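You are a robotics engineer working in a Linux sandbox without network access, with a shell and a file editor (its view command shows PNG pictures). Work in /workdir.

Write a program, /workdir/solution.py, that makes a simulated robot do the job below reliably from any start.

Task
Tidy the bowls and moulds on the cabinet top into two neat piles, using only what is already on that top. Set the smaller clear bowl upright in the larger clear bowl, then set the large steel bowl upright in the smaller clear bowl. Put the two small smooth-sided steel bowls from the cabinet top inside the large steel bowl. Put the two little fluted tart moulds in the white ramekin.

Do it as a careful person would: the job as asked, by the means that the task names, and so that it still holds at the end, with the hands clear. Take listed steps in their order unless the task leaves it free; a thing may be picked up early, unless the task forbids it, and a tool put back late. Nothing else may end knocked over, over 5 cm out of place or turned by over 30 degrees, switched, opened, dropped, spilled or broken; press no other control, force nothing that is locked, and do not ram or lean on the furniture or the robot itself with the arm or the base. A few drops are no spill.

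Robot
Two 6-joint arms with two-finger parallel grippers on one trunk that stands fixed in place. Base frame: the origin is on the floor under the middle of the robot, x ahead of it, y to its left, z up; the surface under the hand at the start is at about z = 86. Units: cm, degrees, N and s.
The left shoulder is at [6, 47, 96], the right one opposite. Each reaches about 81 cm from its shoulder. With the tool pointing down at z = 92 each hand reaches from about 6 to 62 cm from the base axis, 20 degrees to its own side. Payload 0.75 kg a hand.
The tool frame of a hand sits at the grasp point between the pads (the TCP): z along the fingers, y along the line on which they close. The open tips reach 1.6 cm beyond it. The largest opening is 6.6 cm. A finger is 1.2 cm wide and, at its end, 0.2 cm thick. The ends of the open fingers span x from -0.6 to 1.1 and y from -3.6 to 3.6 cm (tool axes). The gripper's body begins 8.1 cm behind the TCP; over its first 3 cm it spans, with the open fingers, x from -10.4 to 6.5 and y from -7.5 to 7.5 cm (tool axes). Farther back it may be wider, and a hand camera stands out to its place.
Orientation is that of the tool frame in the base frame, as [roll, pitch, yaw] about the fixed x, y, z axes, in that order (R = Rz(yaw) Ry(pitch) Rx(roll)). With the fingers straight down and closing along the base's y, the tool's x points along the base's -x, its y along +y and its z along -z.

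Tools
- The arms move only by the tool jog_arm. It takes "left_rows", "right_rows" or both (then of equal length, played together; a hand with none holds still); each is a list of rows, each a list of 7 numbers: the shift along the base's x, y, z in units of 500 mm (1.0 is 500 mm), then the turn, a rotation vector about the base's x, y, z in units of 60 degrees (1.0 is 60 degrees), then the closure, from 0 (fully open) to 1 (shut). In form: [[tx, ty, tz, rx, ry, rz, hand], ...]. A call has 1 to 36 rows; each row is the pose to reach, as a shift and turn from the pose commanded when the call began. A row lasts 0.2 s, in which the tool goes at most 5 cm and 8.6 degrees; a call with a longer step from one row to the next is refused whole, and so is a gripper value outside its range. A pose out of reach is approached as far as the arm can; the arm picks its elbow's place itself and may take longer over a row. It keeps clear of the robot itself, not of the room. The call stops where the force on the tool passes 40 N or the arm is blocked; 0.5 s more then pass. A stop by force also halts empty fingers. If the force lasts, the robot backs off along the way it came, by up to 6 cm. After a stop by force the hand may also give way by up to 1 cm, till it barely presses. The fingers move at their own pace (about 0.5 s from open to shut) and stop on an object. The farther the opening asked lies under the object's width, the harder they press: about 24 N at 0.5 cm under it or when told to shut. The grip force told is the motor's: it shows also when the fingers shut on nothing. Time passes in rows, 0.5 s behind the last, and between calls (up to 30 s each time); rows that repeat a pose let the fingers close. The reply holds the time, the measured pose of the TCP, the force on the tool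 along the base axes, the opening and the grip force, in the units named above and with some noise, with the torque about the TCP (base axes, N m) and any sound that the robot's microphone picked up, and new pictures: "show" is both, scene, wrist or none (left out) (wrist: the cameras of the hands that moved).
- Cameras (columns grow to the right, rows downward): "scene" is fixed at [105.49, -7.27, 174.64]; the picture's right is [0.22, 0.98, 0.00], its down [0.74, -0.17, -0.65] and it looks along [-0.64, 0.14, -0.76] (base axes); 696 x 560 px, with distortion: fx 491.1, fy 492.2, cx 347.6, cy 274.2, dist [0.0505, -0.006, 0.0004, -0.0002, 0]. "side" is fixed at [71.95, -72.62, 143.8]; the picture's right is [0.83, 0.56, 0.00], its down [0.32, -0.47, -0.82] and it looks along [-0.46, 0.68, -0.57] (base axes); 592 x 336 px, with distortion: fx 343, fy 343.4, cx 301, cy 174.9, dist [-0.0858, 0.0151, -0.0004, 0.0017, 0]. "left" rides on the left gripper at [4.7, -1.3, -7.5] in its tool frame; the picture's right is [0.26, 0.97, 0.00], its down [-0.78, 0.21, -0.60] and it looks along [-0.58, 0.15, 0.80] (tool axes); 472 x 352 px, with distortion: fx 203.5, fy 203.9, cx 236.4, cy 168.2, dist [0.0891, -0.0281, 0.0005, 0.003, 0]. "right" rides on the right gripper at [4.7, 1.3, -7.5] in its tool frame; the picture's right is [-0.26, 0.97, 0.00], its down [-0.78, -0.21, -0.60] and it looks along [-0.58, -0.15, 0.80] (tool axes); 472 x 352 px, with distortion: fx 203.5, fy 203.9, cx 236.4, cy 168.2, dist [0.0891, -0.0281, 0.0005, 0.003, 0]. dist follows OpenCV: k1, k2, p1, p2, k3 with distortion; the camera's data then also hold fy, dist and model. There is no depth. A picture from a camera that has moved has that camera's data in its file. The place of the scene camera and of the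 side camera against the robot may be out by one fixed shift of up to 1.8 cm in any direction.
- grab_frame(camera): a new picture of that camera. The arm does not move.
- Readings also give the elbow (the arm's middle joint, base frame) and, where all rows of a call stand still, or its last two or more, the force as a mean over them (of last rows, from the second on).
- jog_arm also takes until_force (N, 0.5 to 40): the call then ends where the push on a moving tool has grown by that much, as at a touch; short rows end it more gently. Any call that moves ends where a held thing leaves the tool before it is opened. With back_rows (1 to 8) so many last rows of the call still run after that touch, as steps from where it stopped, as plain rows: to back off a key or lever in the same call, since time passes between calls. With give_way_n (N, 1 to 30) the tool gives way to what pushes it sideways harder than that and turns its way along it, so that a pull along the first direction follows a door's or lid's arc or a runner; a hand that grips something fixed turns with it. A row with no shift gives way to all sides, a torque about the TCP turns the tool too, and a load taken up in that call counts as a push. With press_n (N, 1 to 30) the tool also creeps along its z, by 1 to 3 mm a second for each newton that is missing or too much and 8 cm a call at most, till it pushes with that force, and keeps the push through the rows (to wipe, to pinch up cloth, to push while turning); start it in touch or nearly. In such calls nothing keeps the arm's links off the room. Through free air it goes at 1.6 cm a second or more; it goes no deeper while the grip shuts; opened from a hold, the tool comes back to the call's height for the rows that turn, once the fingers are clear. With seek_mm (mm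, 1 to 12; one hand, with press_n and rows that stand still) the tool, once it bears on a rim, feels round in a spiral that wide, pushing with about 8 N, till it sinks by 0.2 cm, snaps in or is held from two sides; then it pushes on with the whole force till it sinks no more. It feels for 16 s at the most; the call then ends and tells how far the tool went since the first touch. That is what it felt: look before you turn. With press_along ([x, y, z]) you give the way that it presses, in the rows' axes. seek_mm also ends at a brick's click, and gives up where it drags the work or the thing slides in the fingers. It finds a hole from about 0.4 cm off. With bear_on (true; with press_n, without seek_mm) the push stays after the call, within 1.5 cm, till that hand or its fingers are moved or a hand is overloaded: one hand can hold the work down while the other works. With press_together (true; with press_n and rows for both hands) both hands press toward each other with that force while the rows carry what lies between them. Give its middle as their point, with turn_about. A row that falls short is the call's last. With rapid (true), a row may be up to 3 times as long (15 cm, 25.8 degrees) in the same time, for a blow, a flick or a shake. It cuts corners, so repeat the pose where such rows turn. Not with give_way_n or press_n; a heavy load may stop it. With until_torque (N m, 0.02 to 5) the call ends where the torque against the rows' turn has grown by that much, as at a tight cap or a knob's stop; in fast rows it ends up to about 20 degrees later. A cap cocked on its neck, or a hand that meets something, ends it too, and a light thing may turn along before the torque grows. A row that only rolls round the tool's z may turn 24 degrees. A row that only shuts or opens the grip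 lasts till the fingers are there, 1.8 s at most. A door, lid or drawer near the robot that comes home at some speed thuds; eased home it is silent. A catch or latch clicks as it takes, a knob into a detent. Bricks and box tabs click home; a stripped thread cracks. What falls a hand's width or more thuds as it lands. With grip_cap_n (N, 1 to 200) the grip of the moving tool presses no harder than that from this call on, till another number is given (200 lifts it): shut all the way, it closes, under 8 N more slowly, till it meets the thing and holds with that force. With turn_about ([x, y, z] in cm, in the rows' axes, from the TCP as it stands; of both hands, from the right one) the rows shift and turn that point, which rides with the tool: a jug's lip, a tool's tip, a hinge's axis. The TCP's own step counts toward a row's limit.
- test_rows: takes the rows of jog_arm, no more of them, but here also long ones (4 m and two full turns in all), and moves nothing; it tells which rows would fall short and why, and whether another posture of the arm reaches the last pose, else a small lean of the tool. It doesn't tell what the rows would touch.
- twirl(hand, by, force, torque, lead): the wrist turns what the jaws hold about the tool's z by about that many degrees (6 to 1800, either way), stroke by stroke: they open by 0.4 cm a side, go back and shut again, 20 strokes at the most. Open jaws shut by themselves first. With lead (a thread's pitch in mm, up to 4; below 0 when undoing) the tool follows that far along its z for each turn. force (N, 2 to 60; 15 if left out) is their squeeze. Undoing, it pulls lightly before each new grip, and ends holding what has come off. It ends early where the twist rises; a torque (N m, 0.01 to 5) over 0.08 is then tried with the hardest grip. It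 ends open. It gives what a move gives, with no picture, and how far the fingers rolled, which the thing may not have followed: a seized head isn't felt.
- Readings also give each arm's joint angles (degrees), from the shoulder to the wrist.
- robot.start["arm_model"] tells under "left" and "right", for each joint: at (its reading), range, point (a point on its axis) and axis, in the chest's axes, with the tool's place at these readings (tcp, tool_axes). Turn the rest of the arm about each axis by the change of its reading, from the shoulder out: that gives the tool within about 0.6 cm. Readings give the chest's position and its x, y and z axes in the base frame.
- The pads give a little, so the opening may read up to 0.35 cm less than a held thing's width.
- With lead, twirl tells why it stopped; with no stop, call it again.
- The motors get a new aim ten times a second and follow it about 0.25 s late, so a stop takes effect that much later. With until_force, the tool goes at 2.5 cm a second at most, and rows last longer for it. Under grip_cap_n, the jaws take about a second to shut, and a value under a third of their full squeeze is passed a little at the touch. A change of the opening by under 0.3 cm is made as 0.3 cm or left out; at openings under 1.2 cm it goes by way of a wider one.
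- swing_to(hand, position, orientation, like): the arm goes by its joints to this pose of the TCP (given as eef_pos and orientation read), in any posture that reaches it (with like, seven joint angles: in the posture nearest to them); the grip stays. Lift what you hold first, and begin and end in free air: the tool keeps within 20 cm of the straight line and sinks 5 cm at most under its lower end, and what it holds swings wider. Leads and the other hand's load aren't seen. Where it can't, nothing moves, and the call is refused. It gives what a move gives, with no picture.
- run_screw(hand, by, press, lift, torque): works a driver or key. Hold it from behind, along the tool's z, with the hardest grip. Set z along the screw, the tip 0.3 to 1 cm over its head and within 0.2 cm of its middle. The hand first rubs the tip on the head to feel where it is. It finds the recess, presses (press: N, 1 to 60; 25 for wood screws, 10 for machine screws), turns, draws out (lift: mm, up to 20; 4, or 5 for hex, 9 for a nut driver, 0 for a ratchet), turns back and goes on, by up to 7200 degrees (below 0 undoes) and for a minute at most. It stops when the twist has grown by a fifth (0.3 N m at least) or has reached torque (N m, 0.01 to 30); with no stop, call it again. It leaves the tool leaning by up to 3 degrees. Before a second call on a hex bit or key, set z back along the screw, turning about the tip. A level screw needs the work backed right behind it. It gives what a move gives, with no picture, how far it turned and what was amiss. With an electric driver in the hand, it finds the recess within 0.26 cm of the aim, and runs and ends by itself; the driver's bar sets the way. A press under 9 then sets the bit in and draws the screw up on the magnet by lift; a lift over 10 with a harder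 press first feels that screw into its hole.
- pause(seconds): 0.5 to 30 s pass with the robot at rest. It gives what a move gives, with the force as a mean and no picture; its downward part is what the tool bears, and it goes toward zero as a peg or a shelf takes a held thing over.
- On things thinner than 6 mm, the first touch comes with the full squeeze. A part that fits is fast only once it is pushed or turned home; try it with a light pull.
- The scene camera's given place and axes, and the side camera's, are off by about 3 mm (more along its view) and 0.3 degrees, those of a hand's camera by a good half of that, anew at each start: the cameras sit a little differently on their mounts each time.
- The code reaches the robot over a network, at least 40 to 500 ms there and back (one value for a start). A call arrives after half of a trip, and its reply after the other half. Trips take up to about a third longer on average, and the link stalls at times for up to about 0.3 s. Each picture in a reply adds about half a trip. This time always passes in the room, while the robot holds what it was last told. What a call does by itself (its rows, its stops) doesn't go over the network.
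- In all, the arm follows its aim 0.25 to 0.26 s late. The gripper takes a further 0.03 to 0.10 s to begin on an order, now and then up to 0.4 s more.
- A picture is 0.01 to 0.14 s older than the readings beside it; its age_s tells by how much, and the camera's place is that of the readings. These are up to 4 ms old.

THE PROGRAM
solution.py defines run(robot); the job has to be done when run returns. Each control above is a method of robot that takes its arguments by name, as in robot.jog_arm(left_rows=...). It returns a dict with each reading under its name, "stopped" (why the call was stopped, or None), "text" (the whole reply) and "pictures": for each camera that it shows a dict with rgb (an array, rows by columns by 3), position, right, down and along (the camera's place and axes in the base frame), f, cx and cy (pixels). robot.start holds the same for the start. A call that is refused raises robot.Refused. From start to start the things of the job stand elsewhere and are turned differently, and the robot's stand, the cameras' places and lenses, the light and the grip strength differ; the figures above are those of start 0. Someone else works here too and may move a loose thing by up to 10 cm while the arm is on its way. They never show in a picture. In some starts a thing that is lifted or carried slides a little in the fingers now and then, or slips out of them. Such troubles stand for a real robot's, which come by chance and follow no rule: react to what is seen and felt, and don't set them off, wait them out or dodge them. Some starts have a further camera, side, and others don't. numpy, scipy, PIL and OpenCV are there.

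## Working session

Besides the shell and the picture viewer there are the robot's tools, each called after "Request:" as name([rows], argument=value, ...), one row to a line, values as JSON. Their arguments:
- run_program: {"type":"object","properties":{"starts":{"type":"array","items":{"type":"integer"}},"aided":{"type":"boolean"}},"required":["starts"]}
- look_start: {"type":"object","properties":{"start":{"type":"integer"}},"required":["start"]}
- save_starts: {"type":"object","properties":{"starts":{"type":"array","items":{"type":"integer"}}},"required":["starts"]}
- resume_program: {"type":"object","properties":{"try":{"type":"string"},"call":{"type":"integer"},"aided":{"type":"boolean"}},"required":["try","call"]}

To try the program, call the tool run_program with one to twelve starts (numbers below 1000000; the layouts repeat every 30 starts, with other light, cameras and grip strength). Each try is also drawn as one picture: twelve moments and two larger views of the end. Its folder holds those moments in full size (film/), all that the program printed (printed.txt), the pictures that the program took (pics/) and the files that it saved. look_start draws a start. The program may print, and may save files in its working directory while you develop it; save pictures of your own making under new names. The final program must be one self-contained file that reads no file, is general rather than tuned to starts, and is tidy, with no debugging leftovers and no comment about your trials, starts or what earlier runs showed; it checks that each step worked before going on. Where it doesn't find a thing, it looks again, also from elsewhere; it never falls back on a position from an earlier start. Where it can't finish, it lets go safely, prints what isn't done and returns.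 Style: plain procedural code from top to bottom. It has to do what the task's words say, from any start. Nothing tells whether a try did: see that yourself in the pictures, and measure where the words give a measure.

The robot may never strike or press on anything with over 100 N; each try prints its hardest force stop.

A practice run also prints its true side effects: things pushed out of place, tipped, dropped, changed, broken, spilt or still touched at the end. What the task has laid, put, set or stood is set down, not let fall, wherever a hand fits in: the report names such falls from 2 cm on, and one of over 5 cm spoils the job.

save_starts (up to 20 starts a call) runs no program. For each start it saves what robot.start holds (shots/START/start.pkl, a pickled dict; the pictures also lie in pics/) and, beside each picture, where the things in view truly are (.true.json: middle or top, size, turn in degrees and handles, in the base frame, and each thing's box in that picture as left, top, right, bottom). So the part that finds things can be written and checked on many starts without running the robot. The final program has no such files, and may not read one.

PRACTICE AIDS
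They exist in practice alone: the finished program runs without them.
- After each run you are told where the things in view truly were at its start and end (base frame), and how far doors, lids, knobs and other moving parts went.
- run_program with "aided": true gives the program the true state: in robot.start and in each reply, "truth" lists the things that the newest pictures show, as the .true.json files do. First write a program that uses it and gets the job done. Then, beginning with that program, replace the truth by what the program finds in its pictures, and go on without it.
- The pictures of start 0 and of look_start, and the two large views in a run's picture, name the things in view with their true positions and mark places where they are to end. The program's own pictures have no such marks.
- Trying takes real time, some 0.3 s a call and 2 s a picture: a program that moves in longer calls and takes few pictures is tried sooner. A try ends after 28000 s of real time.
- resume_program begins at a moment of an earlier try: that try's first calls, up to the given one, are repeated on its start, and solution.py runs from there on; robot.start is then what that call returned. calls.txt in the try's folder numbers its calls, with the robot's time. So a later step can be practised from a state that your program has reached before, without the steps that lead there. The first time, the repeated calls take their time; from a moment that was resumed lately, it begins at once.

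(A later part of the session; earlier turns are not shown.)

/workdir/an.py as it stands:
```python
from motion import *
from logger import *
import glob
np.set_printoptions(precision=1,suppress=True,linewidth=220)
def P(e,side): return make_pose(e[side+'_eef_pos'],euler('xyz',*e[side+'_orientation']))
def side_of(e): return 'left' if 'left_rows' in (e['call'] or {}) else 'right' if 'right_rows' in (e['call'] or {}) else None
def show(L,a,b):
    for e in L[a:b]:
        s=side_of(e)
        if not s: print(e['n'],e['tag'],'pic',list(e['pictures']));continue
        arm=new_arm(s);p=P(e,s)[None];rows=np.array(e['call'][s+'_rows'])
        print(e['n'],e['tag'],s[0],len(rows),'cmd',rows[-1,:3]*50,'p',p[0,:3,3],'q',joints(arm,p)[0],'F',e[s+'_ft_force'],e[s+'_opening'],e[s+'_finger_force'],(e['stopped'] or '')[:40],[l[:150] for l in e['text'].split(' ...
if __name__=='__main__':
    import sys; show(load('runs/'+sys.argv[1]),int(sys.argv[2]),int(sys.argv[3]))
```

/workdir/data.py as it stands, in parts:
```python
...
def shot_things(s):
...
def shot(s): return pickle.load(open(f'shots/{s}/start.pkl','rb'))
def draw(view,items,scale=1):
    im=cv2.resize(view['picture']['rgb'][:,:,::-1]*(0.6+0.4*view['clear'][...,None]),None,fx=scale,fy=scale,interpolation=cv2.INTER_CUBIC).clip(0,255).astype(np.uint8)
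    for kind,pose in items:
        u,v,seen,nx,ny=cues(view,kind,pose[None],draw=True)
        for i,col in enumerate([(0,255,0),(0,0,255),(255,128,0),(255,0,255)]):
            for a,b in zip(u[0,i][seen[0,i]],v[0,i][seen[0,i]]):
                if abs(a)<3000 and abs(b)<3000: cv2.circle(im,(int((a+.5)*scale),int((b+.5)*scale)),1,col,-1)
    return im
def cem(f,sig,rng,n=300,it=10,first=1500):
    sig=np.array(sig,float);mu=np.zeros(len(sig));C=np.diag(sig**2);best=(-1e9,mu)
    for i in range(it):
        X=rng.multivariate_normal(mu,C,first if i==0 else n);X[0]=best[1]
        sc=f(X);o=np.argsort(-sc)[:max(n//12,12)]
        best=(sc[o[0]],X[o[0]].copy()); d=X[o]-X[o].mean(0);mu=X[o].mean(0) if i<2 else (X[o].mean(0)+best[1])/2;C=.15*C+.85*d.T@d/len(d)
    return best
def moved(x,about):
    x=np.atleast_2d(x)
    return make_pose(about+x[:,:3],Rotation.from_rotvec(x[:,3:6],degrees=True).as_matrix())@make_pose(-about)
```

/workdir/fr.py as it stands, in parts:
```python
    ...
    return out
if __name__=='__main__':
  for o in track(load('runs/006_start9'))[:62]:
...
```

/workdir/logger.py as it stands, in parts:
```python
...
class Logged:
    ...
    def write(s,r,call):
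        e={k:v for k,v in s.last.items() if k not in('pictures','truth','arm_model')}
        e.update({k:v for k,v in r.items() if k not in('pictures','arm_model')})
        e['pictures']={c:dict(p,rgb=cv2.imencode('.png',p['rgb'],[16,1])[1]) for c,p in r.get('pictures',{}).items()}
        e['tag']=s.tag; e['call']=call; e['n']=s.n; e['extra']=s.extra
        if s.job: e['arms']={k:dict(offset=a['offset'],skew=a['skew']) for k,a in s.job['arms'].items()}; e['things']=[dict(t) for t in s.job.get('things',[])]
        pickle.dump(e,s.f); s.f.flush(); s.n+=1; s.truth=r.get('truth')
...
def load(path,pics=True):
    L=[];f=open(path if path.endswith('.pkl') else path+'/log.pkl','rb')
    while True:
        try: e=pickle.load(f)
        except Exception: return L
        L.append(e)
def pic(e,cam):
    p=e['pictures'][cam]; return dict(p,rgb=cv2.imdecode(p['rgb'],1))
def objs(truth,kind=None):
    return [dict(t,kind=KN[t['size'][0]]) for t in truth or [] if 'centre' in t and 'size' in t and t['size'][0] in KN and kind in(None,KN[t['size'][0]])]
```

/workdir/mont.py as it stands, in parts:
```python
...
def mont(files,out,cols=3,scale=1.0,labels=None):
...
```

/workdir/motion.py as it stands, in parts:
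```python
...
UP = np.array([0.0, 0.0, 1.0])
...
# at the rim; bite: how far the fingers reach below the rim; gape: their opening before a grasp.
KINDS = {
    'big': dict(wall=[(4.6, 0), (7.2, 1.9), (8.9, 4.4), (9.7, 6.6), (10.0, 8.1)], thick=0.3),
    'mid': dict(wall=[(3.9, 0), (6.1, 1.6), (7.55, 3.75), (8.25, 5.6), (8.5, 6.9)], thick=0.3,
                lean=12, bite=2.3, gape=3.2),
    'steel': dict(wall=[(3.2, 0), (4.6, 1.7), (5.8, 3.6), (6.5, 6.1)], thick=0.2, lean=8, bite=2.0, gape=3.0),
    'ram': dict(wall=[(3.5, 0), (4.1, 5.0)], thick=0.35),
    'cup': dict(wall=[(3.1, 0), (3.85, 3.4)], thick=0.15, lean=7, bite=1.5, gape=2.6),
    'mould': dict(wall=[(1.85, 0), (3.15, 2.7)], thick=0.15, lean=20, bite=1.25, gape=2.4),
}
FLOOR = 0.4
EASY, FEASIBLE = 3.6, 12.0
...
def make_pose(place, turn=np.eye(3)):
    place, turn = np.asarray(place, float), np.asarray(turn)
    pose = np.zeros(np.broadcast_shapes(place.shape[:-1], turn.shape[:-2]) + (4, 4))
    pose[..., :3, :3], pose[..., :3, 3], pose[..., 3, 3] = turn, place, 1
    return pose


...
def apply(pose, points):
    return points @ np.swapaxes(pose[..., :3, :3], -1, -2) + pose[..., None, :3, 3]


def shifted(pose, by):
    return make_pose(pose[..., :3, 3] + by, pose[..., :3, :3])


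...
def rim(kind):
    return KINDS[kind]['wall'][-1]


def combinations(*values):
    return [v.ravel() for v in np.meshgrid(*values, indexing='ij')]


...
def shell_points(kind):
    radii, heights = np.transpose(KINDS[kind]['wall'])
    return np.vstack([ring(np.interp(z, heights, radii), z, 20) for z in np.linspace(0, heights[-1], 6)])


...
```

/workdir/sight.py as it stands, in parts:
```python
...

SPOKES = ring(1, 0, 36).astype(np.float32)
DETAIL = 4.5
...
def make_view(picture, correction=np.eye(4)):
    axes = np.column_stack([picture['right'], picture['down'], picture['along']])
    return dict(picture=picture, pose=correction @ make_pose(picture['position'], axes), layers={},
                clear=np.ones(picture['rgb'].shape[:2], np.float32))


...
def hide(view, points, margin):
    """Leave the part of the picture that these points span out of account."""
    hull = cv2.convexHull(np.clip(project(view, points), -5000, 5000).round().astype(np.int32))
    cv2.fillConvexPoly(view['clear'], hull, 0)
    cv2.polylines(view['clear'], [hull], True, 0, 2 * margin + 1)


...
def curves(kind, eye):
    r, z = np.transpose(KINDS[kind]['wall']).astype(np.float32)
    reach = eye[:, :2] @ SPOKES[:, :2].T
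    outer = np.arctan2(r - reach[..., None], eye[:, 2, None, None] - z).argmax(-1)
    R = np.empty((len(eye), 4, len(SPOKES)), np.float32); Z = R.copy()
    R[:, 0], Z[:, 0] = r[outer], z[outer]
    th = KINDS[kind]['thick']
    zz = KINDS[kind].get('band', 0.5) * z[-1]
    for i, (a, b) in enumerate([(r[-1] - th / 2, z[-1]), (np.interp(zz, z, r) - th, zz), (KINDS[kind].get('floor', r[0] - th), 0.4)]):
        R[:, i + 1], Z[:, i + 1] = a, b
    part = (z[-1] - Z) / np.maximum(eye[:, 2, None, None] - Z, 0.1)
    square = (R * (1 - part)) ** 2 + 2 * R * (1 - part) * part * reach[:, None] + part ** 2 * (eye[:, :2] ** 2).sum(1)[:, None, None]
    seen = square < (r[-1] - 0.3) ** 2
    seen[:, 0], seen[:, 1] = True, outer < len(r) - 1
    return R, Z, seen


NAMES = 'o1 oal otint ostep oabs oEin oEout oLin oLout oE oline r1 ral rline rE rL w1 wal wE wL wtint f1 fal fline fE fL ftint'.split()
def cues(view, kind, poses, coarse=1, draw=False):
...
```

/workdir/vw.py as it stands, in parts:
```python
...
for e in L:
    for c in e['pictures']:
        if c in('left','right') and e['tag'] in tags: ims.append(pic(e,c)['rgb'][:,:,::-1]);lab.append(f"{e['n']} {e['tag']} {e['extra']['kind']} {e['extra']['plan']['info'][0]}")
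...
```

View /workdir/v/a.png

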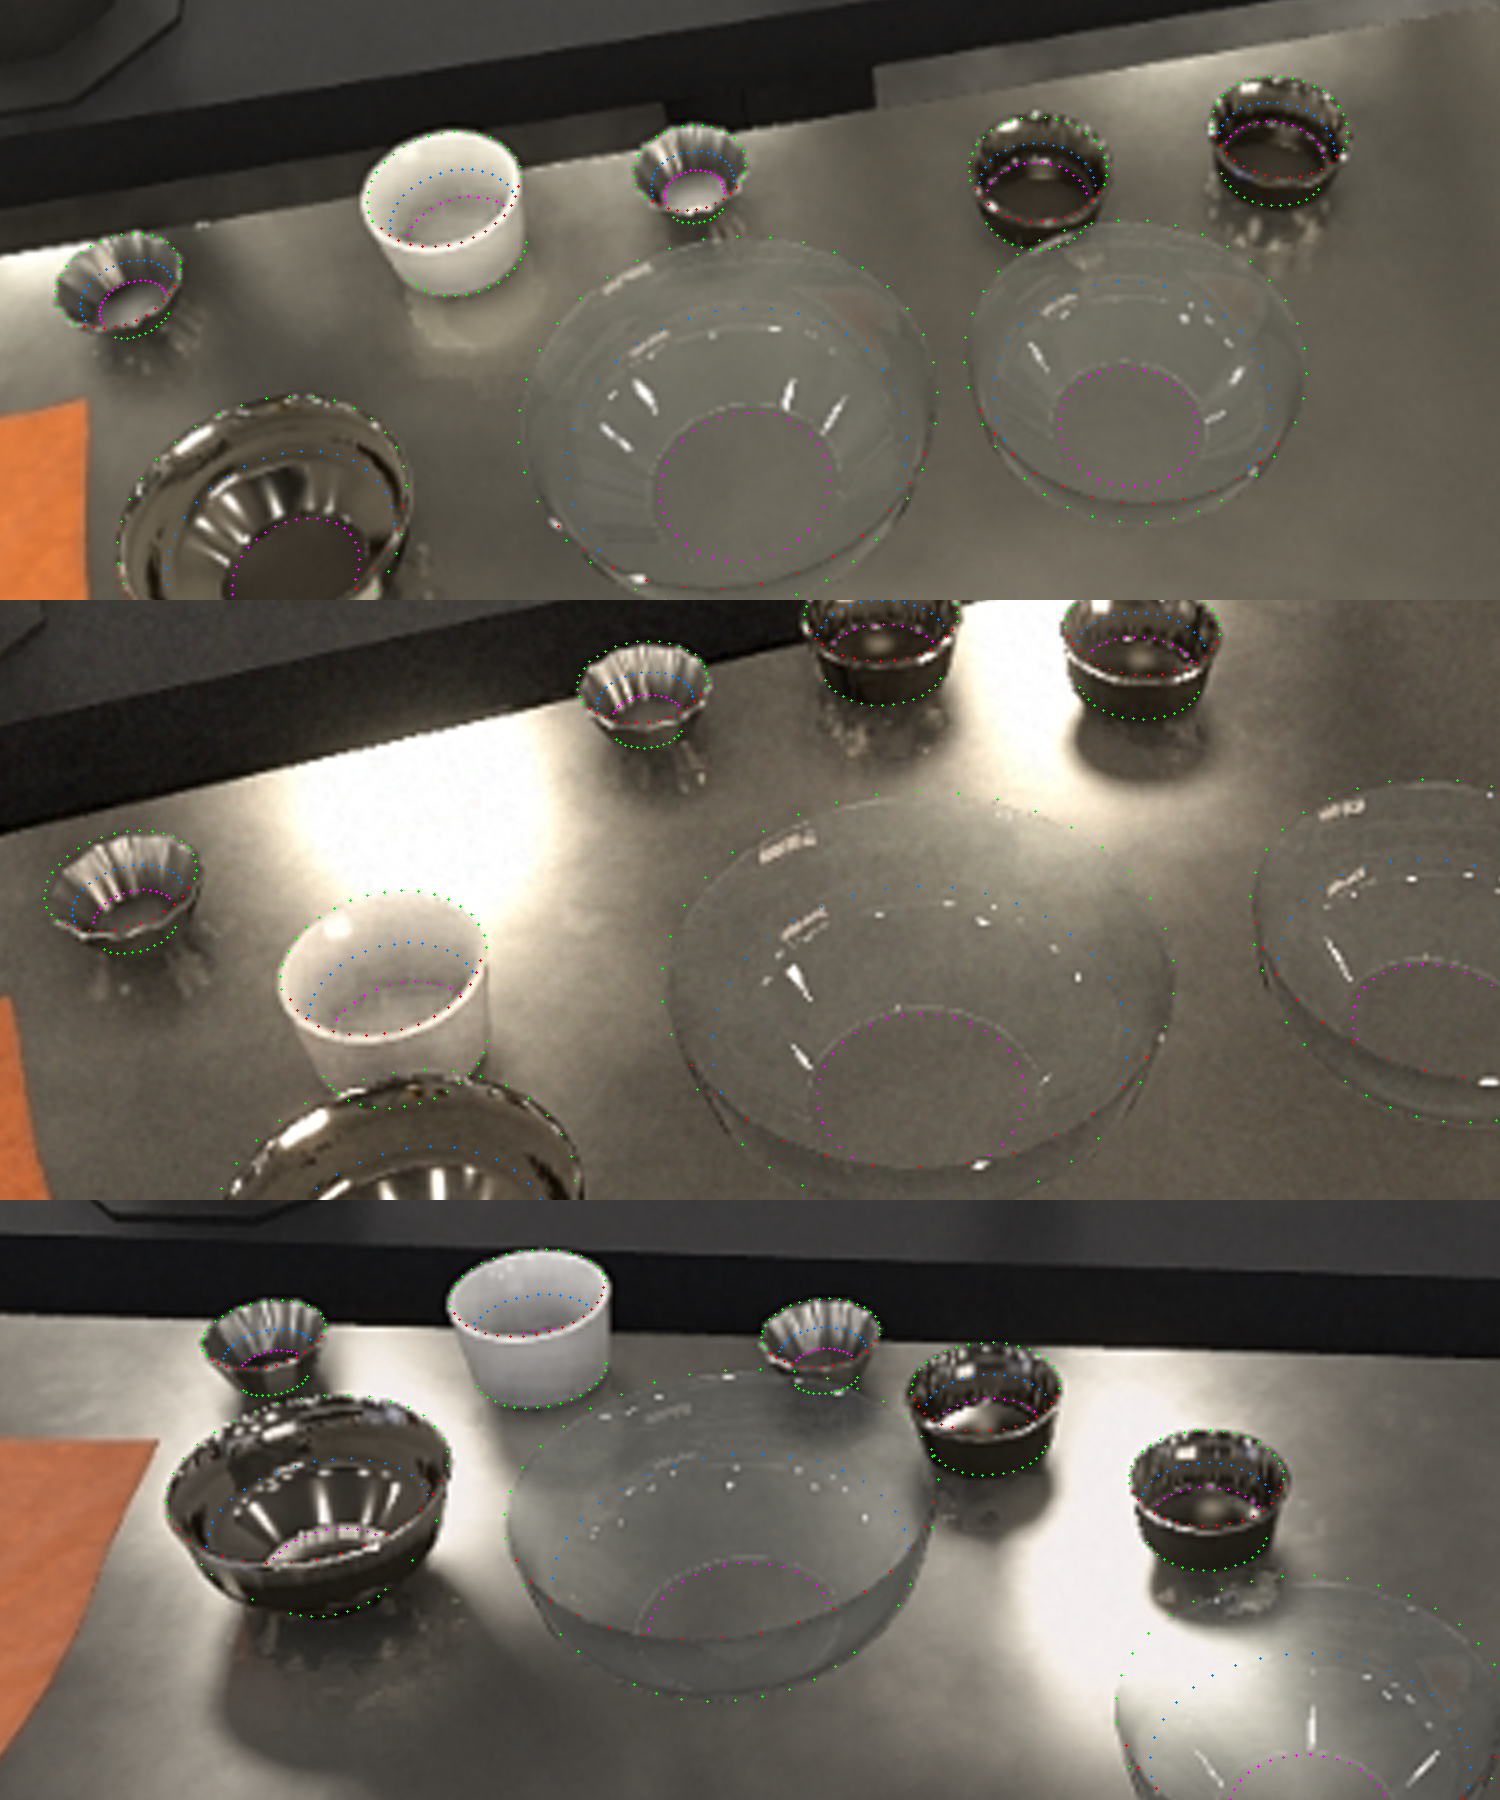

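```bash
cd /workdir && cat > /tmp/g3.py <<'E'
import sys; sys.path.insert(0,'/workdir')
from data import *
C=pickle.load(open('camfit.pkl','rb'))
print(np.mean([C[s,'scene'] for s in range(40)],0),np.std([C[s,'scene'] for s in range(40)],0),np.mean([C[s,'side'] for s in range(40)],0))
V=[]
for s in range(40):
    T=shot_things(s);S=shot(s)
    for cam in('scene',):
        v=make_view(S['pictures'][cam]);c=v['pose'][:3,3]
        V.append((v,[(t['kind'],(moved(C[s,cam],c)@make_pose(t['at']))[0]) for t in T]))
def ev(k): return np.mean([cues(v,k,p[None])[0] for v,T in V for kk,p in T if kk==k],0)
I=NAMES.index
for k in KINDS:
    K=KINDS[k];w0=list(K['wall'])
    print(k,dict(zip(NAMES,ev(k).round(2))).__repr__().replace('np.float32','').replace("'",''))
    for name,feat in(('rimr','oal'),('rimz','oal'),('rimz','ral'),('lowr','oal'),('floor','fal'),('floor','fline'),('thick','ral'),('thick','rline')):
        o=[]
        for d in np.arange(-.45,.46,.15):
            old=dict(K);W=list(w0)
            if name=='rimr':W[-1]=(W[-1][0]+d,W[-1][1])
            if name=='rimz':W[-1]=(W[-1][0],W[-1][1]+d)
            if name=='lowr':W=[(a+d,b) for a,b in W[:-1]]+W[-1:]
            if name=='floor':K['floor']=W[0][0]-K['thick']+d
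            if name=='thick':K['thick']-=2*d
            K['wall']=W;o.append(ev(k)[I(feat)]);K.clear();K.update(old)
        print('   ',name,feat,np.array(o)*100//1)
    o=[]
    for b in np.arange(.2,.95,.1): K['band']=b;o.append(ev(k)[I('wal')])
    print('    band',np.array(o)*100//1)
E
python3 /tmp/g3.py
```

```text
[-0.1  -0.05  0.43  0.03  0.07  0.02] [0.61 0.57 0.31 0.12 0.09 0.13] [-0.01 -0.11  0.29  0.06  0.06  0.05]
big {o1: (1.0), oal: (0.54), otint: (0.73), ostep: (0.01), oabs: (0.28), oEin: (0.51), oEout: (0.27), oLin: (-0.04), oLout: (-0.05), oE: (0.54), oline: (-0.13), r1: (0.35), ral: (0.26), rline: (-0.1), rE: (0.28), rL: (-0.04), w1: (0.68), wal: (0.19), wE: (0.19), wL: (0.01), wtint: (0.44), f1: (0.89), fal: (0.29), fline: (-0.21), fE: (0.24), fL: (-0.03), ftint: (0.48)}
    rimr oal [52. 54. 55. 54. 49. 43. 35.]
    rimz oal [54. 55. 54. 54. 51. 49. 46.]
    rimz ral [22. 23. 24. 25. 26. 26. 25.]
    lowr oal [55. 55. 54. 54. 53. 52. 49.]
    floor fal [14. 19. 24. 29. 31. 31. 28.]
    floor fline [-15. -20. -24. -21.  -8.  12.  29.]
    thick ral [20. 24. 26. 25. 25. 24. 23.]
    thick rline [ 17.  14.   4. -10. -19. -17. -11.]
    band [-7.  3. 15. 19. 18. 17. 18. 22.]
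mid {o1: (1.0), oal: (0.54), otint: (0.67), ostep: (-0.03), oabs: (0.27), oEin: (0.5), oEout: (0.2), oLin: (0.02), oLout: (0.03), oE: (0.52), oline: (-0.14), r1: (0.37), ral: (0.27), rline: (-0.06), rE: (0.31), rL: (-0.01), w1: (0.65), wal: (0.17), wE: (0.21), wL: (0.06), wtint: (0.38), f1: (0.82), fal: (0.24), fline: (-0.07), fE: (0.24), fL: (0.03), ftint: (0.37)}
    rimr oal [52. 53. 54. 53. 50. 43. 36.]
    rimz oal [54. 55. 54. 53. 51. 49. 46.]
    rimz ral [22. 24. 26. 27. 27. 27. 25.]
    lowr oal [54. 55. 55. 53. 52. 50. 48.]
    floor fal [13. 17. 20. 24. 25. 24. 21.]
    floor fline [-10. -13. -14.  -8.   5.  19.  25.]
    thick ral [20. 24. 26. 27. 26. 25. 25.]
    thick rline [ 17.  15.   7.  -7. -17. -18. -13.]
    band [-6.  1. 10. 17. 15. 15. 16. 19.]
steel {o1: (1.0), oal: (0.61), otint: (-0.49), ostep: (-0.33), oabs: (0.57), oEin: (1.29), oEout: (0.69), oLin: (-0.26), oLout: (-0.07), oE: (1.25), oline: (0.02), r1: (0.27), ral: (0.17), rline: (0.06), rE: (0.39), rL: (-0.08), w1: (0.7), wal: (0.5), wE: (0.82), wL: (-0.21), wtint: (-0.29), f1: (0.79), fal: (0.35), fline: (-0.15), fE: (0.73), fL: (-0.23), ftint: (-0.01)}
    rimr oal [57. 57. 58. 60. 62. 63. 60.]
    rimz oal [57. 58. 59. 60. 61. 62. 62.]
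    rimz ral [16. 16. 16. 17. 17. 16. 16.]
    lowr oal [60. 60. 61. 60. 60. 60. 60.]
    floor fal [33. 34. 34. 34. 32. 28. 23.]
    floor fline [ -4. -10. -15. -15.  -9.   1.   8.]
    thick ral [11. 13. 16. 17. 18. 18. 19.]
    thick rline [-8. -8. -2.  5.  9.  9.  4.]
    band [-6. -7. 28. 50. 39. 46. 44. 32.]
ram {o1: (1.0), oal: (0.88), otint: (0.62), ostep: (0.81), oabs: (0.86), oEin: (0.97), oEout: (1.08), oLin: (0.49), oLout: (-0.24), oE: (1.5), oline: (0.07), r1: (0.44), ral: (0.39), rline: (0.19), rE: (0.62), rL: (0.23), w1: (0.47), wal: (0.19), wE: (0.26), wL: (0.23), wtint: (0.24), f1: (0.36), fal: (0.1), fline: (-0.22), fE: (0.25), fL: (0.09), ftint: (0.15)}
    rimr oal [86. 87. 87. 87. 86. 84. 81.]
    rimz oal [87. 87. 87. 87. 87. 86. 85.]
    rimz ral [38. 38. 38. 38. 37. 36. 34.]
    lowr oal [82. 85. 87. 87. 86. 84. 81.]
    floor fal [8. 9. 9. 9. 9. 9. 9.]
    floor fline [-15. -19. -21. -22. -21. -19. -16.]
    thick ral [32. 36. 38. 38. 38. 38. 36.]
    thick rline [-20. -11.   3.  18.  27.  25.  14.]
    band [11. 13. 15. 19. 27. 38. 45. 52.]
cup {o1: (1.0), oal: (0.52), otint: (-0.8), ostep: (-0.42), oabs: (0.74), oEin: (1.41), oEout: (0.88), oLin: (-0.53), oLout: (-0.28), oE: (1.43), oline: (-0.18), r1: (0.41), ral: (0.24), rline: (0.0), rE: (0.68), rL: (-0.21), w1: (0.48), wal: (0.16), wE: (0.67), wL: (-0.29), wtint: (-0.45), f1: (0.43), fal: (0.2), fline: (0.07), fE: (0.7), fL: (-0.29), ftint: (-0.37)}
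    rimr oal [41. 44. 48. 51. 54. 55. 56.]
    rimz oal [45. 47. 49. 51. 53. 54. 55.]
    rimz ral [25. 24. 24. 24. 23. 22. 19.]
    lowr oal [47. 48. 50. 51. 52. 52. 50.]
    floor fal [16. 18. 19. 19. 19. 18. 16.]
    floor fline [-12.  -4.   4.   6.   1.  -8. -16.]
    thick ral [15. 19. 22. 24. 24. 25. 25.]
    thick rline [-16. -16. -10.   0.  10.  17.  16.]
    band [19. 18. 17. 15. 13. 10.  7.  6.]
mould {o1: (1.0), oal: (0.59), otint: (0.23), ostep: (0.33), oabs: (0.67), oEin: (1.33), oEout: (0.89), oLin: (-0.03), oLout: (-0.3), oE: (1.42), oline: (-0.06), r1: (0.27), ral: (0.18), rline: (0.1), rE: (0.4), rL: (-0.03), w1: (0.61), wal: (-0.03), wE: (0.73), wL: (-0.09), wtint: (0.11), f1: (0.61), fal: (0.19), fline: (-0.13), fE: (0.73), fL: (-0.16), ftint: (0.15)}
    rimr oal [43. 50. 55. 59. 59. 59. 56.]
    rimz oal [53. 55. 57. 59. 59. 58. 57.]
    rimz ral [14. 15. 16. 17. 18. 18. 17.]
    lowr oal [60. 59. 59. 59. 57. 55. 53.]
    floor fal [21. 23. 22. 18. 13.  7.  2.]
    floor fline [ -2.  -3.  -7. -14. -22. -26. -25.]
    thick ral [13. 15. 17. 17. 17. 17. 17.]
    thick rline [-6. -4.  2.  9. 13. 11.  4.]
    band [ 6. -1. -4. -4. -1.  5. 11. 17.]
```

```bash
cd /workdir && python3 - <<'E'
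import re
s=open('motion.py').read()
old=s[s.index("KINDS = {"):s.index("FLOOR = 0.4")]
new='''KINDS = {
    'big': dict(wall=[(4.6, 0), (7.1, 1.9), (8.8, 4.4), (9.6, 6.6), (9.9, 8.1)], floor=4.8, thick=0.3),
    'mid': dict(wall=[(3.9, 0), (6.0, 1.6), (7.45, 3.75), (8.15, 5.6), (8.4, 6.9)], floor=4.1, thick=0.3,
                lean=12, bite=2.3, gape=4.4),
    'steel': dict(wall=[(3.2, 0), (4.6, 1.7), (5.8, 3.6), (6.5, 6.1)], floor=2.85, thick=0.2, lean=8, bite=2.0, gape=3.6),
    'ram': dict(wall=[(3.5, 0), (4.05, 5.0)], floor=3.0, thick=0.35),
    'cup': dict(wall=[(3.15, 0), (3.85, 3.4)], floor=2.9, thick=0.15, lean=7, bite=1.5, gape=3.0),
    'mould': dict(wall=[(1.75, 0), (3.15, 2.7)], floor=1.45, thick=0.15, lean=20, bite=1.25, gape=2.8),
}
'''
open('motion.py','w').write(s.replace(old,new))
s=open('sight.py').read()
s=s.replace("(r[-1] - th / 2, z[-1])","(r[-1], z[-1])").replace("KINDS[kind].get('band', 0.5)","0.53")
open('sight.py','w').write(s)
E
cat > train.py <<'E'
from data import *
from scipy.optimize import minimize
from scipy.ndimage import maximum_filter
from scipy.special import expit,logsumexp
import time,sys
OPAQUE=('steel','ram','cup','mould')
def chunk(v,k,P): return np.vstack([cues(v,k,P[i:i+1500]) for i in range(0,len(P),1500)])
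def masked(v,items,kind,skip=()):
    v=dict(v,clear=v['clear'].copy())
    if kind in('big','mid'):
        for k,p in items:
            if k in OPAQUE and not any(p is q for q in skip): hide(v,apply(p,shell_points(k)),2)
    return v
def positives(v,items,kind,rng):
    out=[]
    for k,p in items:
        if k!=kind: continue
        ray=v['pose'][:3,3]-p[:3,3];dist=np.linalg.norm(ray);ray/=dist
        d=rng.normal(size=(120,3))*rng.choice([.15,.35,.7],(120,1));d[0]=0
        if dist>50: d[:,2]=0
        F=cues(masked(v,items,kind),k,shifted(p,d))
        if F[0,0]>.45: out.append((F,d))
    return out
def negatives(v,items,kind,w,box,step=.6,z=86.):
    xs,ys=np.arange(box[0],box[1],step),np.arange(box[2],box[3],step)
    G=np.column_stack(combinations(xs,ys,[z]));F=chunk(masked(v,items,kind),kind,make_pose(G));sc=F@w
    for k,p in items:
        if k==kind: sc[np.linalg.norm(G[:,:2]-p[:2,3],axis=1)<(2 if p[2,3]<86.3 else 12)]=-99
    sc[F[:,0]<.1]=-99
    m=sc.reshape(len(xs),-1);pk=np.flatnonzero((maximum_filter(m,3)==m).ravel()&(sc>-99));pk=pk[np.argsort(-sc[pk])][:40]
    ok=np.flatnonzero(sc>-99)
    return np.vstack([F[pk],F[np.random.choice(ok,8)]]) if len(ok) else F[:0]
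def fit(Pos,Neg,use,lam=1.0,l2=.004,w0=None):
    A=np.array([F for F,d in Pos])[:,:,use].astype(float);D=np.array([d for F,d in Pos]);N=Neg[:,use].astype(float)
    T=np.exp(-.5*(D**2).sum(2)/.13**2);T/=T.sum(1,keepdims=True);P=np.einsum('nk,nkf->nf',T,A)
    def f(w):
        sp=P@w;sn=N@w;vp=P[:,0];vn=np.maximum(N[:,0],.3)
        a=np.logaddexp(0,3*vp-sp);b=np.logaddexp(0,sn+1.5*vn);S=A@w;Z=logsumexp(S,1)
        g=-expit(3*vp-sp)@P+.25*expit(sn+1.5*vn)@N+lam*(np.einsum('nk,nkf->f',np.exp(S-Z[:,None]),A)-P.sum(0))
        return (a.sum()+.25*b.sum()+lam*(Z-sp).sum())/len(P)+l2*w@w/20,g/len(P)+l2*w/10
    r=minimize(f,np.zeros(len(use)) if w0 is None else w0[use],jac=True,method='L-BFGS-B');w=np.zeros(len(NAMES));w[use]=r.x
    return w,r.fun
def report(k,Pos,Neg,w):
    sp=np.array([(F@w).max() for F,d in Pos]);e=np.array([np.linalg.norm(d[(F@w).argmax()]) for F,d in Pos]);sn=np.sort(Neg@w)[::-1]
    print(k,len(sp),'pos',np.percentile(sp,[0,2,10,50]).round(1),'neg',sn[[0,3,10,50]].round(1),'err',np.percentile(e,[50,90,99]),flush=True)
def fixed_items(C):
    for s in range(40):
        T=shot_things(s);S=shot(s)
        for cam in('scene','side'):
            c=S['pictures'][cam]['position'];v=make_view(S['pictures'][cam],np.linalg.inv(moved(C[s,cam],np.array(c))[0]))
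            yield (s,cam),v,[(t['kind'],make_pose(t['at'])) for t in T]
if __name__=='__main__':
    C=pickle.load(open('camfit.pkl','rb'));rng=np.random.default_rng(0)
    w=np.zeros(len(NAMES))
    for k,x in dict(oal=1,ral=1,fal=.5).items(): w[NAMES.index(k)]=x
    W={k:w for k in KINDS};Neg={k:[] for k in KINDS}
    for rnd in range(3):
        Pos={k:[] for k in KINDS}
        for key,v,items in fixed_items(C):
            if key[1]=='side' and rnd==0: continue
            if rnd:
                c=np.array(v['picture']['position']);v0=dict(v,pose=make_view(v['picture'])['pose']);sig=np.array([.8,.8,.8,.2,.2,.2]);vs={k:masked(v,items,k)['clear'] for k in KINDS}
                f=lambda X:sum(cues(dict(v0,clear=vs[k]),k,moved(X,c)@p)@W[k] for k,p in items)-.5*((X/sig)**2).sum(1)
                C[key]=cem(f,sig,rng,200,10,1000)[1];v['pose']=np.linalg.inv(moved(C[key],c)[0])@v0['pose']
            for k in KINDS:
                Pos[k]+=positives(v,items,k,rng)
                if (key[0]+rnd)%2 or rnd==2: Neg[k].append(negatives(v,items,k,W[k],(20,85,-55,55),.7))
        for k in KINDS:
            W[k]=fit(Pos[k],np.vstack(Neg[k]),np.arange(len(NAMES)))[0];report(k,Pos[k],np.vstack(Neg[k]),W[k])
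        print(np.mean(list(C.values()),0))
    pickle.dump((W,Pos,Neg,C),open('fit1.pkl','wb'))
    for i,n in enumerate(NAMES): print(f'{n:6}',np.array([W[k][i] for k in KINDS]).round(1))
E
time python3 train.py
```

```text
big 40 pos [4.  4.4 5.8 9.6] neg [ 0.4 -2.  -3.6 -5.1] err [0.09 0.17 0.22]
mid 40 pos [4.6 4.7 6.6 8.2] neg [ 0.2 -1.2 -2.9 -4.9] err [0.14 0.2  0.24]
steel 40 pos [ 4.6  4.8  5.9 10.1] neg [-0.7 -2.  -2.8 -5.6] err [0.13 0.25 0.63]
ram 40 pos [2.7 5.7 8.  9.7] neg [-1.7 -2.7 -3.5 -5.3] err [0.19 0.31 0.44]
cup 80 pos [4.2 5.3 6.2 8.1] neg [ 1.2 -1.4 -2.  -4.5] err [0.19 0.35 0.46]
mould 80 pos [3.3 4.  5.1 7.5] neg [ 2.8  1.4 -0.3 -2.8] err [0.16 0.26 0.41]
[-0.06 -0.08  0.36  0.04  0.06  0.03]
big 80 pos [-6.2 -0.2  3.3  8.7] neg [ 4.   1.5 -0.4 -1.6] err [0.07 0.24 0.49]
mid 80 pos [-4.   0.2  3.4  9. ] neg [ 3.   1.1  0.3 -1.5] err [0.12 0.3  0.59]
steel 80 pos [2.7 3.1 5.4 9.4] neg [-0.  -0.8 -1.6 -2.6] err [0.18 0.37 0.66]
ram 80 pos [-8.8  2.3  5.9 10.1] neg [ 0.9 -0.7 -1.4 -2.3] err [0.2  0.32 0.85]
cup 160 pos [1.1 2.2 4.8 8. ] neg [ 5.2  3.7  0.9 -1.7] err [0.22 0.4  0.54]
mould 160 pos [-2.9 -0.9  3.2  7.4] neg [ 5.8  2.8  1.6 -1. ] err [0.13 0.25 0.77]
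[-0.1  -0.02  0.36  0.05  0.03  0.05]
big 80 pos [-10.6  -3.3   3.    8.9] neg [ 2.8  0.7 -0.3 -1.5] err [0.08 0.25 0.44]
mid 80 pos [-9.5 -2.2  2.7  9. ] neg [ 4.9  1.3  0.3 -1.1] err [0.11 0.22 0.8 ]
steel 80 pos [2.1 2.8 5.4 9.5] neg [ 1.3 -0.6 -1.5 -2.5] err [0.17 0.33 0.66]
ram 80 pos [-11.    1.2   5.5  10.9] neg [ 1.1 -0.1 -1.4 -2.2] err [0.21 0.38 0.83]
cup 160 pos [-2.   0.4  3.8  8.1] neg [ 4.7  3.5  1.6 -1. ] err [0.21 0.39 0.56]
mould 160 pos [-6.3 -3.5  2.6  7.6] neg [ 4.6  2.1  1.2 -1.2] err [0.1  0.21 0.98]
[-0.06 -0.04  0.35  0.05  0.05  0.04]
o1     [-30.8 -29.3 -35.9 -30.7 -29.6 -26. ]
oal    [17.7 20.   9.9 15.3  8.4 11.1]
otint  [18.7 19.5 -2.2  2.6 -4.5 -0.7]
ostep  [-6.9 -8.  -2.3 -0.1 -0.  -5.7]
oabs   [-3.9 -2.8 -0.5 -2.5  3.6  1. ]
oEin   [ 3.3  4.6  8.7  2.   4.  -3.4]
oEout  [ -8.3 -16.8  -7.5   3.2 -11.8 -11.5]
oLin   [ 1.9  3.3  0.   3.9 -0.2  7.8]
oLout  [ 3.6  3.6  1.3  0.  -1.3 -8.3]
oE     [11.8 14.8 12.5  2.2 15.6 14.5]
oline  [-2.7 -4.9 -2.   0.5 -1.  -2.8]
r1     [-1.2 -0.5 -2.7  6.8  0.9 -4.4]
ral    [11.7  9.   7.1 18.   7.5 12.9]
rline  [-3.2  1.7 -6.6  4.3 -0.1 14.2]
rE     [ 9.9 14.  12.8  8.6 10.6 12.6]
rL     [3.  1.9 1.1 7.  2.4 0.5]
w1     [ 4.4 -0.8  0.3  2.4 -0.9  9. ]
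wal    [ -1.4   2.4  11.8  -3.9  -1.4 -10.8]
wE     [ 1.5 -4.7  0.2 -0.8 -7.8  4. ]
wL     [ 6.5  5.6 -4.1  6.9  0.4 10. ]
wtint  [-0.2 -1.9 -4.6 -0.8 -5.4  3.9]
f1     [ 2.8  1.4 -4.8 -2.3 -4.6 -5. ]
fal    [ 3.9  4.6  3.   1.2  7.3 13.6]
fline  [ 5.8  3.9 -8.2  1.4  1.3  2.4]
fE     [ 3.4  1.2  7.  -2.2  1.7  3.6]
fL     [-3.1 -3.9 -3.   0.1 -6.3 -3.3]
ftint  [-1.1  1.1  5.7 -3.  -0.7  1.7]
real	1m50.610s
user	2m1.801s
sys	0m4.766s
```

```bash
cd /workdir && cat >> sight.py <<'E'


def hide_fingers(view, hand, opening):
    finger = np.array([(x, opening / 2 + y, z) for xs, ys, z in (((-0.4, 0.9), (-0.1, 0.3), 1.8), ((-2, 2.3), (0.4, 2.9), -4.3), ((-2.4, 2.9), (0.5, 2.9), -5.4), ((-2.4, 2), (0.6, 2.9), -7.3))
                       for x in xs for y in ys])
    for side in (-1, 1):
        for part in (finger[:8], finger[4:]):
            hide(view, apply(hand, part * [1, side, 1]), 4)
E
cat > wfit.py <<'E'
from train import *
from an import P as readpose
RUNS=[f'runs/006_start{s}' for s in(0,2,3,5,9,10,13,15,21,26)]
def rest_items(e,held=None):
    out=[]
    for t in objs(e['truth']):
        if t is held or not(20<t['centre'][0]<85 and abs(t['centre'][1])<60 and t['centre'][2]>86): continue
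        out.append((t['kind'],make_pose(np.array(t['centre'])-rim(t['kind'])[1]/2*UP),t))
    return out
def wrist_views(runs=RUNS,tags=('dest','hover','entry','after','gripped')):
    for run in runs:
        L=load(run)
        for e in L:
            for side in('left','right'):
                if side in e['pictures'] and e['tag'] in tags:
                    v=make_view(pic(e,side));hand=readpose(e,side);hide_fingers(v,hand,e[side+'_opening'])
                    yield run,e,side,v,hand
if __name__=='__main__':
    from mont import mont
    W=pickle.load(open(sys.argv[1],'rb'))[0];rng=np.random.default_rng(0);out={};ims=[];lab=[]
    for run,e,side,v,hand in wrist_views():
        items=[(k,p) for k,p,t in rest_items(e) if t['tilt']<4 and np.linalg.norm(p[:2,3]-hand[:2,3])<40]
        allit=[(k,p) for k,p,t in rest_items(e)]
        items=[(k,p) for k,p in items if cues(v,k,p[None])[0,0]>.1]
        if not items: continue
        c=hand[:3,3];sig=np.array([.6,.6,.6,2.5,2.5,2.5]);vs={k:masked(v,allit,k) for k in KINDS}
        f=lambda X:sum(cues(vs[k],k,moved(X,c)@p)@W[k] for k,p in items)-.5*((X/sig)**2).sum(1)
        R=[cem(f,sig,rng,200,12,1500) for _ in range(2)];sc,x=max(R,key=lambda r:r[0])
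        M=moved(x,c)[0];true=np.linalg.inv(M)@hand
        ss=[(k,float((cues(vs[k],k,(M@p)[None])@W[k])[0].round(1)),float(cues(vs[k],k,(M@p)[None])[0,0].round(2))) for k,p in items]
        out[run,e['n']]=dict(x=x,sc=sc,ss=ss,side=side,tag=e['tag'],hand=hand,true=true,dis=abs(R[0][0]-R[1][0]),kind=e['extra']['kind'],twist=e['extra']['plan']['info'][0])
        if len(ims)<20 and e['tag'] in('dest','hover') and run[-2:] in('t0','10'): ims.append(draw(v,[(k,M@p) for k,p in items]));lab.append(f"{e['n']} {e['tag']} {sc:.0f}")
    pickle.dump(out,open('wfit.pkl','wb'));mont(ims,'v/a.png',4,1,lab)
E
time python3 wfit.py fit1.pkl; python3 - <<'E'
import sys; sys.path.insert(0,'/workdir')
from data import *
O=pickle.load(open('/workdir/wfit.pkl','rb'));print(len(O))
for (run,n),o in O.items():
    if run[-2:] in('t0',):
        d=np.linalg.inv(o['hand'])@o['true']
        print(n,o['side'][0],o['tag'],o['kind'],o['twist'],'off',(o['true']-o['hand'])[:3,3],'skew',Rotation.from_matrix(d[:3,:3]).as_rotvec(degrees=True).round(1),round(o['sc']),round(o['dis'],1),' '.join(f'{k}:{s}/{f}' for k,s,f in o['ss']))
E
```

```text
350
6 l dest mid -28 off [ 0.15 -0.64  0.48] skew [ 0.8 -0.8  0.8] 4 0.0 steel:-0.2/0.5299999713897705 mould:-2.4/0.10999999940395355 big:2.5/0.1899999976158142 ram:5.1/0.5
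8 l hover mid -28 off [0.13 0.19 0.38] skew [-1.3 -1.1 -1. ] 1 0.0 mid:-5.3/0.4399999976158142 cup:2.7/0.5600000023841858 big:4.3/0.5299999713897705
13 l entry mid -28 off [-0.26 -0.36  0.46] skew [-1.6 -0.5 -0.2] 2 0.0 mid:-0.2/0.3100000023841858 cup:4.4/0.5299999713897705 big:-1.4/0.2800000011920929 ram:0.0/0.0
19 l gripped mid -28 off [0.03 0.34 0.11] skew [0.8 1.1 4.7] 4 0.0 mid:1.4/0.17000000178813934 cup:4.3/0.38999998569488525
35 l after mid -28 off [ 0.01 -0.52  0.42] skew [-0.  -0.3 -0.2] 1 0.1 mid:-3.9/0.36000001430511475 steel:1.0/0.14000000059604645 mould:-4.8/0.25 big:0.7/0.2800000011920929 ram:8.6/0.5799999833106995
40 r dest steel 0 off [ 0.08  0.23 -0.48] skew [0.9 1.4 0.4] 6 0.0 mid:-8.1/0.4399999976158142 cup:7.4/1.0 cup:5.5/1.0 big:1.7/0.1899999976158142 ram:0.0/0.0
42 r hover steel 0 off [-0.29 -0.07 -0.02] skew [0.  1.3 0.7] 9 0.0 mid:0.1/0.41999998688697815 steel:5.6/0.75 mould:-0.1/0.17000000178813934 big:3.8/0.36000001430511475
45 r entry steel 0 off [ 0.27  0.37 -0.23] skew [-0.1  2.   1.4] 10 0.0 mid:1.5/0.36000001430511475 steel:6.7/0.6399999856948853 mould:0.0/0.0 big:2.9/0.17000000178813934
50 r gripped steel 0 off [-0.26  0.52  0.28] skew [-1.9 -0.  -1. ] 8 0.0 steel:9.1/0.25
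64 r after steel 0 off [-0.09  0.32 -0.15] skew [0.7 2.  0.8] 4 0.0 mid:-5.8/0.4699999988079071 steel:6.0/0.6399999856948853 cup:3.5/0.5 cup:4.0/0.8899999856948853 big:-1.9/0.38999998569488525 ram:-1.4/0.17000000178813934
69 r dest cup -28 off [ 0.08  0.13 -0.14] skew [ 0.9 -0.4  2.1] 1 0.1 mid:-3.5/0.2800000011920929 steel:5.4/0.4399999976158142 mould:0.0/0.0 big:-0.6/0.2199999988079071
71 r hover cup -28 off [ 0.02 -0.3  -0.13] skew [-0.1  0.5  0.8] 2 0.0 cup:1.2/0.7799999713897705 cup:1.2/0.41999998688697815
76 r entry cup -28 off [-0.31  0.05 -0.09] skew [ 0.9  1.8 -0.6] 5 0.2 cup:2.5/0.75 cup:3.3/0.4399999976158142
80 r gripped cup -28 off [-0.05  0.18 -0.16] skew [-0.7  0.7  1. ] 5 0.0 cup:5.2/0.5299999713897705
96 r after cup -28 off [-0.19 -0.27 -0.55] skew [ 0.8  0.7 -0.5] -7 0.0 mid:-3.9/0.3100000023841858 steel:8.8/0.5 cup:-10.5/0.7200000286102295 mould:-0.1/0.2800000011920929 big:-0.6/0.25
101 l dest cup 40 off [-0.04 -0.38  0.09] skew [-2.5 -0.1 -1.6] -2 0.0 mid:-6.7/0.5799999833106995 steel:14.4/0.5799999833106995 cup:-4.3/0.6100000143051147 big:-4.7/0.5
104 l hover cup 40 off [-0.43 -0.27 -0.32] skew [-1.  -0.2 -0.2] 10 0.2 cup:10.2/0.5799999833106995
117 l entry cup 40 off [-0.17 -0.12 -0.47] skew [ 0.5 -2.3 -0.6] 2 0.0 cup:2.9/0.8899999856948853
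160 l after cup 40 off [ 0.1  -0.44 -0.1 ] skew [-1.2 -0.7 -1.2] 1 0.0 cup:1.7/0.6399999856948853
166 l dest cup 40 off [ 0.03 -0.64  0.07] skew [-1.3 -1.1 -0.4] 2 0.0 cup:3.2/0.6399999856948853
168 l hover cup 40 off [-0.57 -0.66 -0.12] skew [-0.8  2.1 -1.5] 2 0.1 cup:3.8/0.6100000143051147
174 l entry cup 40 off [-0.2  -0.08  0.88] skew [-2.5  2.4 -2.3] 1 0.0 cup:3.7/0.6399999856948853
178 l gripped cup 40 off [0.25 0.26 0.32] skew [-0.5 -0.7  0.2] 0 0.0 cup:0.1/0.4699999988079071
211 l after cup 40 off [ 0.13 -0.45 -0.05] skew [ 0.2 -1.   0.1] 1 0.0 cup:1.0/0.5
216 l dest cup 40 off [ 0.17 -0.5   0.04] skew [-0.6  0.1 -0.4] 1 0.0 cup:1.7/0.5600000023841858
218 l hover cup 40 off [ 0.17 -0.6  -0.01] skew [-0.7 -0.6 -0.2] 0 0.0 cup:0.7/0.5600000023841858
223 l entry cup 40 off [-0.27 -0.21  0.31] skew [-2.1  2.4 -1.6] 5 0.1 cup:5.8/0.5799999833106995
227 l gripped cup 40 off [0.35 0.01 0.22] skew [-0.3 -1.2  0.3] 0 0.1 cup:-0.0/0.4399999976158142
260 l after cup 40 off [-0.08 -0.64 -0.05] skew [-0.1 -0.5 -0.1] 1 0.2 cup:1.3/0.5799999833106995
265 l dest cup 40 off [-0.28 -0.58  0.09] skew [-3.6  1.3 -2.7] 0 0.1 cup:2.2/0.6100000143051147
267 l hover cup 40 off [-0.32 -0.69 -0.3 ] skew [-3.5 -0.3 -2.1] 0 0.1 cup:2.7/0.6100000143051147
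273 l entry cup 40 off [-0.47 -0.4   0.25] skew [-1.4  0.2 -2.2] 3 0.1 cup:4.0/0.6100000143051147
277 l gripped cup 40 off [ 0.07 -0.02  0.26] skew [-0.2 -0.6 -0.6] 0 0.0 cup:-0.1/0.4399999976158142
310 l after cup 40 off [-0.31 -0.45 -0.09] skew [ 0.9 -0.5  0.4] 1 0.0 cup:1.2/0.5799999833106995
315 r dest mould 0 off [-0.11  0.37 -0.34] skew [ 3.2 -0.5  2.8] -1 0.1 mould:0.0/0.0 ram:1.8/0.6700000166893005
317 r hover mould 0 off [-0.08  0.28 -0.61] skew [1.7 0.3 1.5] 13 0.7 cup:1.0/0.0 mould:12.9/0.75
321 r entry mould 0 off [-0.16  0.47 -0.2 ] skew [-0.7  1.  -0.1] 9 0.0 cup:1.6/0.07999999821186066 mould:7.7/0.75
324 r gripped mould 0 off [-0.22  0.13  0.1 ] skew [-3.1  0.3 -2.2] 7 0.9 cup:1.3/0.2800000011920929 mould:6.7/0.5
336 r after mould 0 off [ 0.04 -0.03 -0.53] skew [ 1.5 -4.   1.2] 1 0.1 mould:4.0/0.6700000166893005 mould:2.2/0.33000001311302185 ram:-3.2/0.5799999833106995
341 r dest mould 0 off [-0.03  0.07 -0.33] skew [ 0.4 -4.3 -0.8] 6 0.0 mould:5.9/0.75 ram:1.9/0.6700000166893005
343 r hover mould 0 off [ 0.25 -0.47 -0.32] skew [ 2.8 -0.6  1.2] 8 0.3 mould:8.9/0.8299999833106995
345 r entry mould 0 off [ 0.11 -0.27 -0.08] skew [ 1.5 -1.7  0.3] 3 0.0 mould:3.1/0.7200000286102295
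349 r gripped mould 0 off [0.17 0.09 0.07] skew [-0.8  0.1 -0.3] 2 0.0 mould:1.7/0.41999998688697815
364 r after mould 0 off [0.28 0.55 0.14] skew [-0.1 -2.5 -0.9] 9 0.1 mould:7.5/0.6100000143051147 ram:2.6/0.5799999833106995
real	0m56.676s
user	0m57.721s
sys	0m2.060s
```

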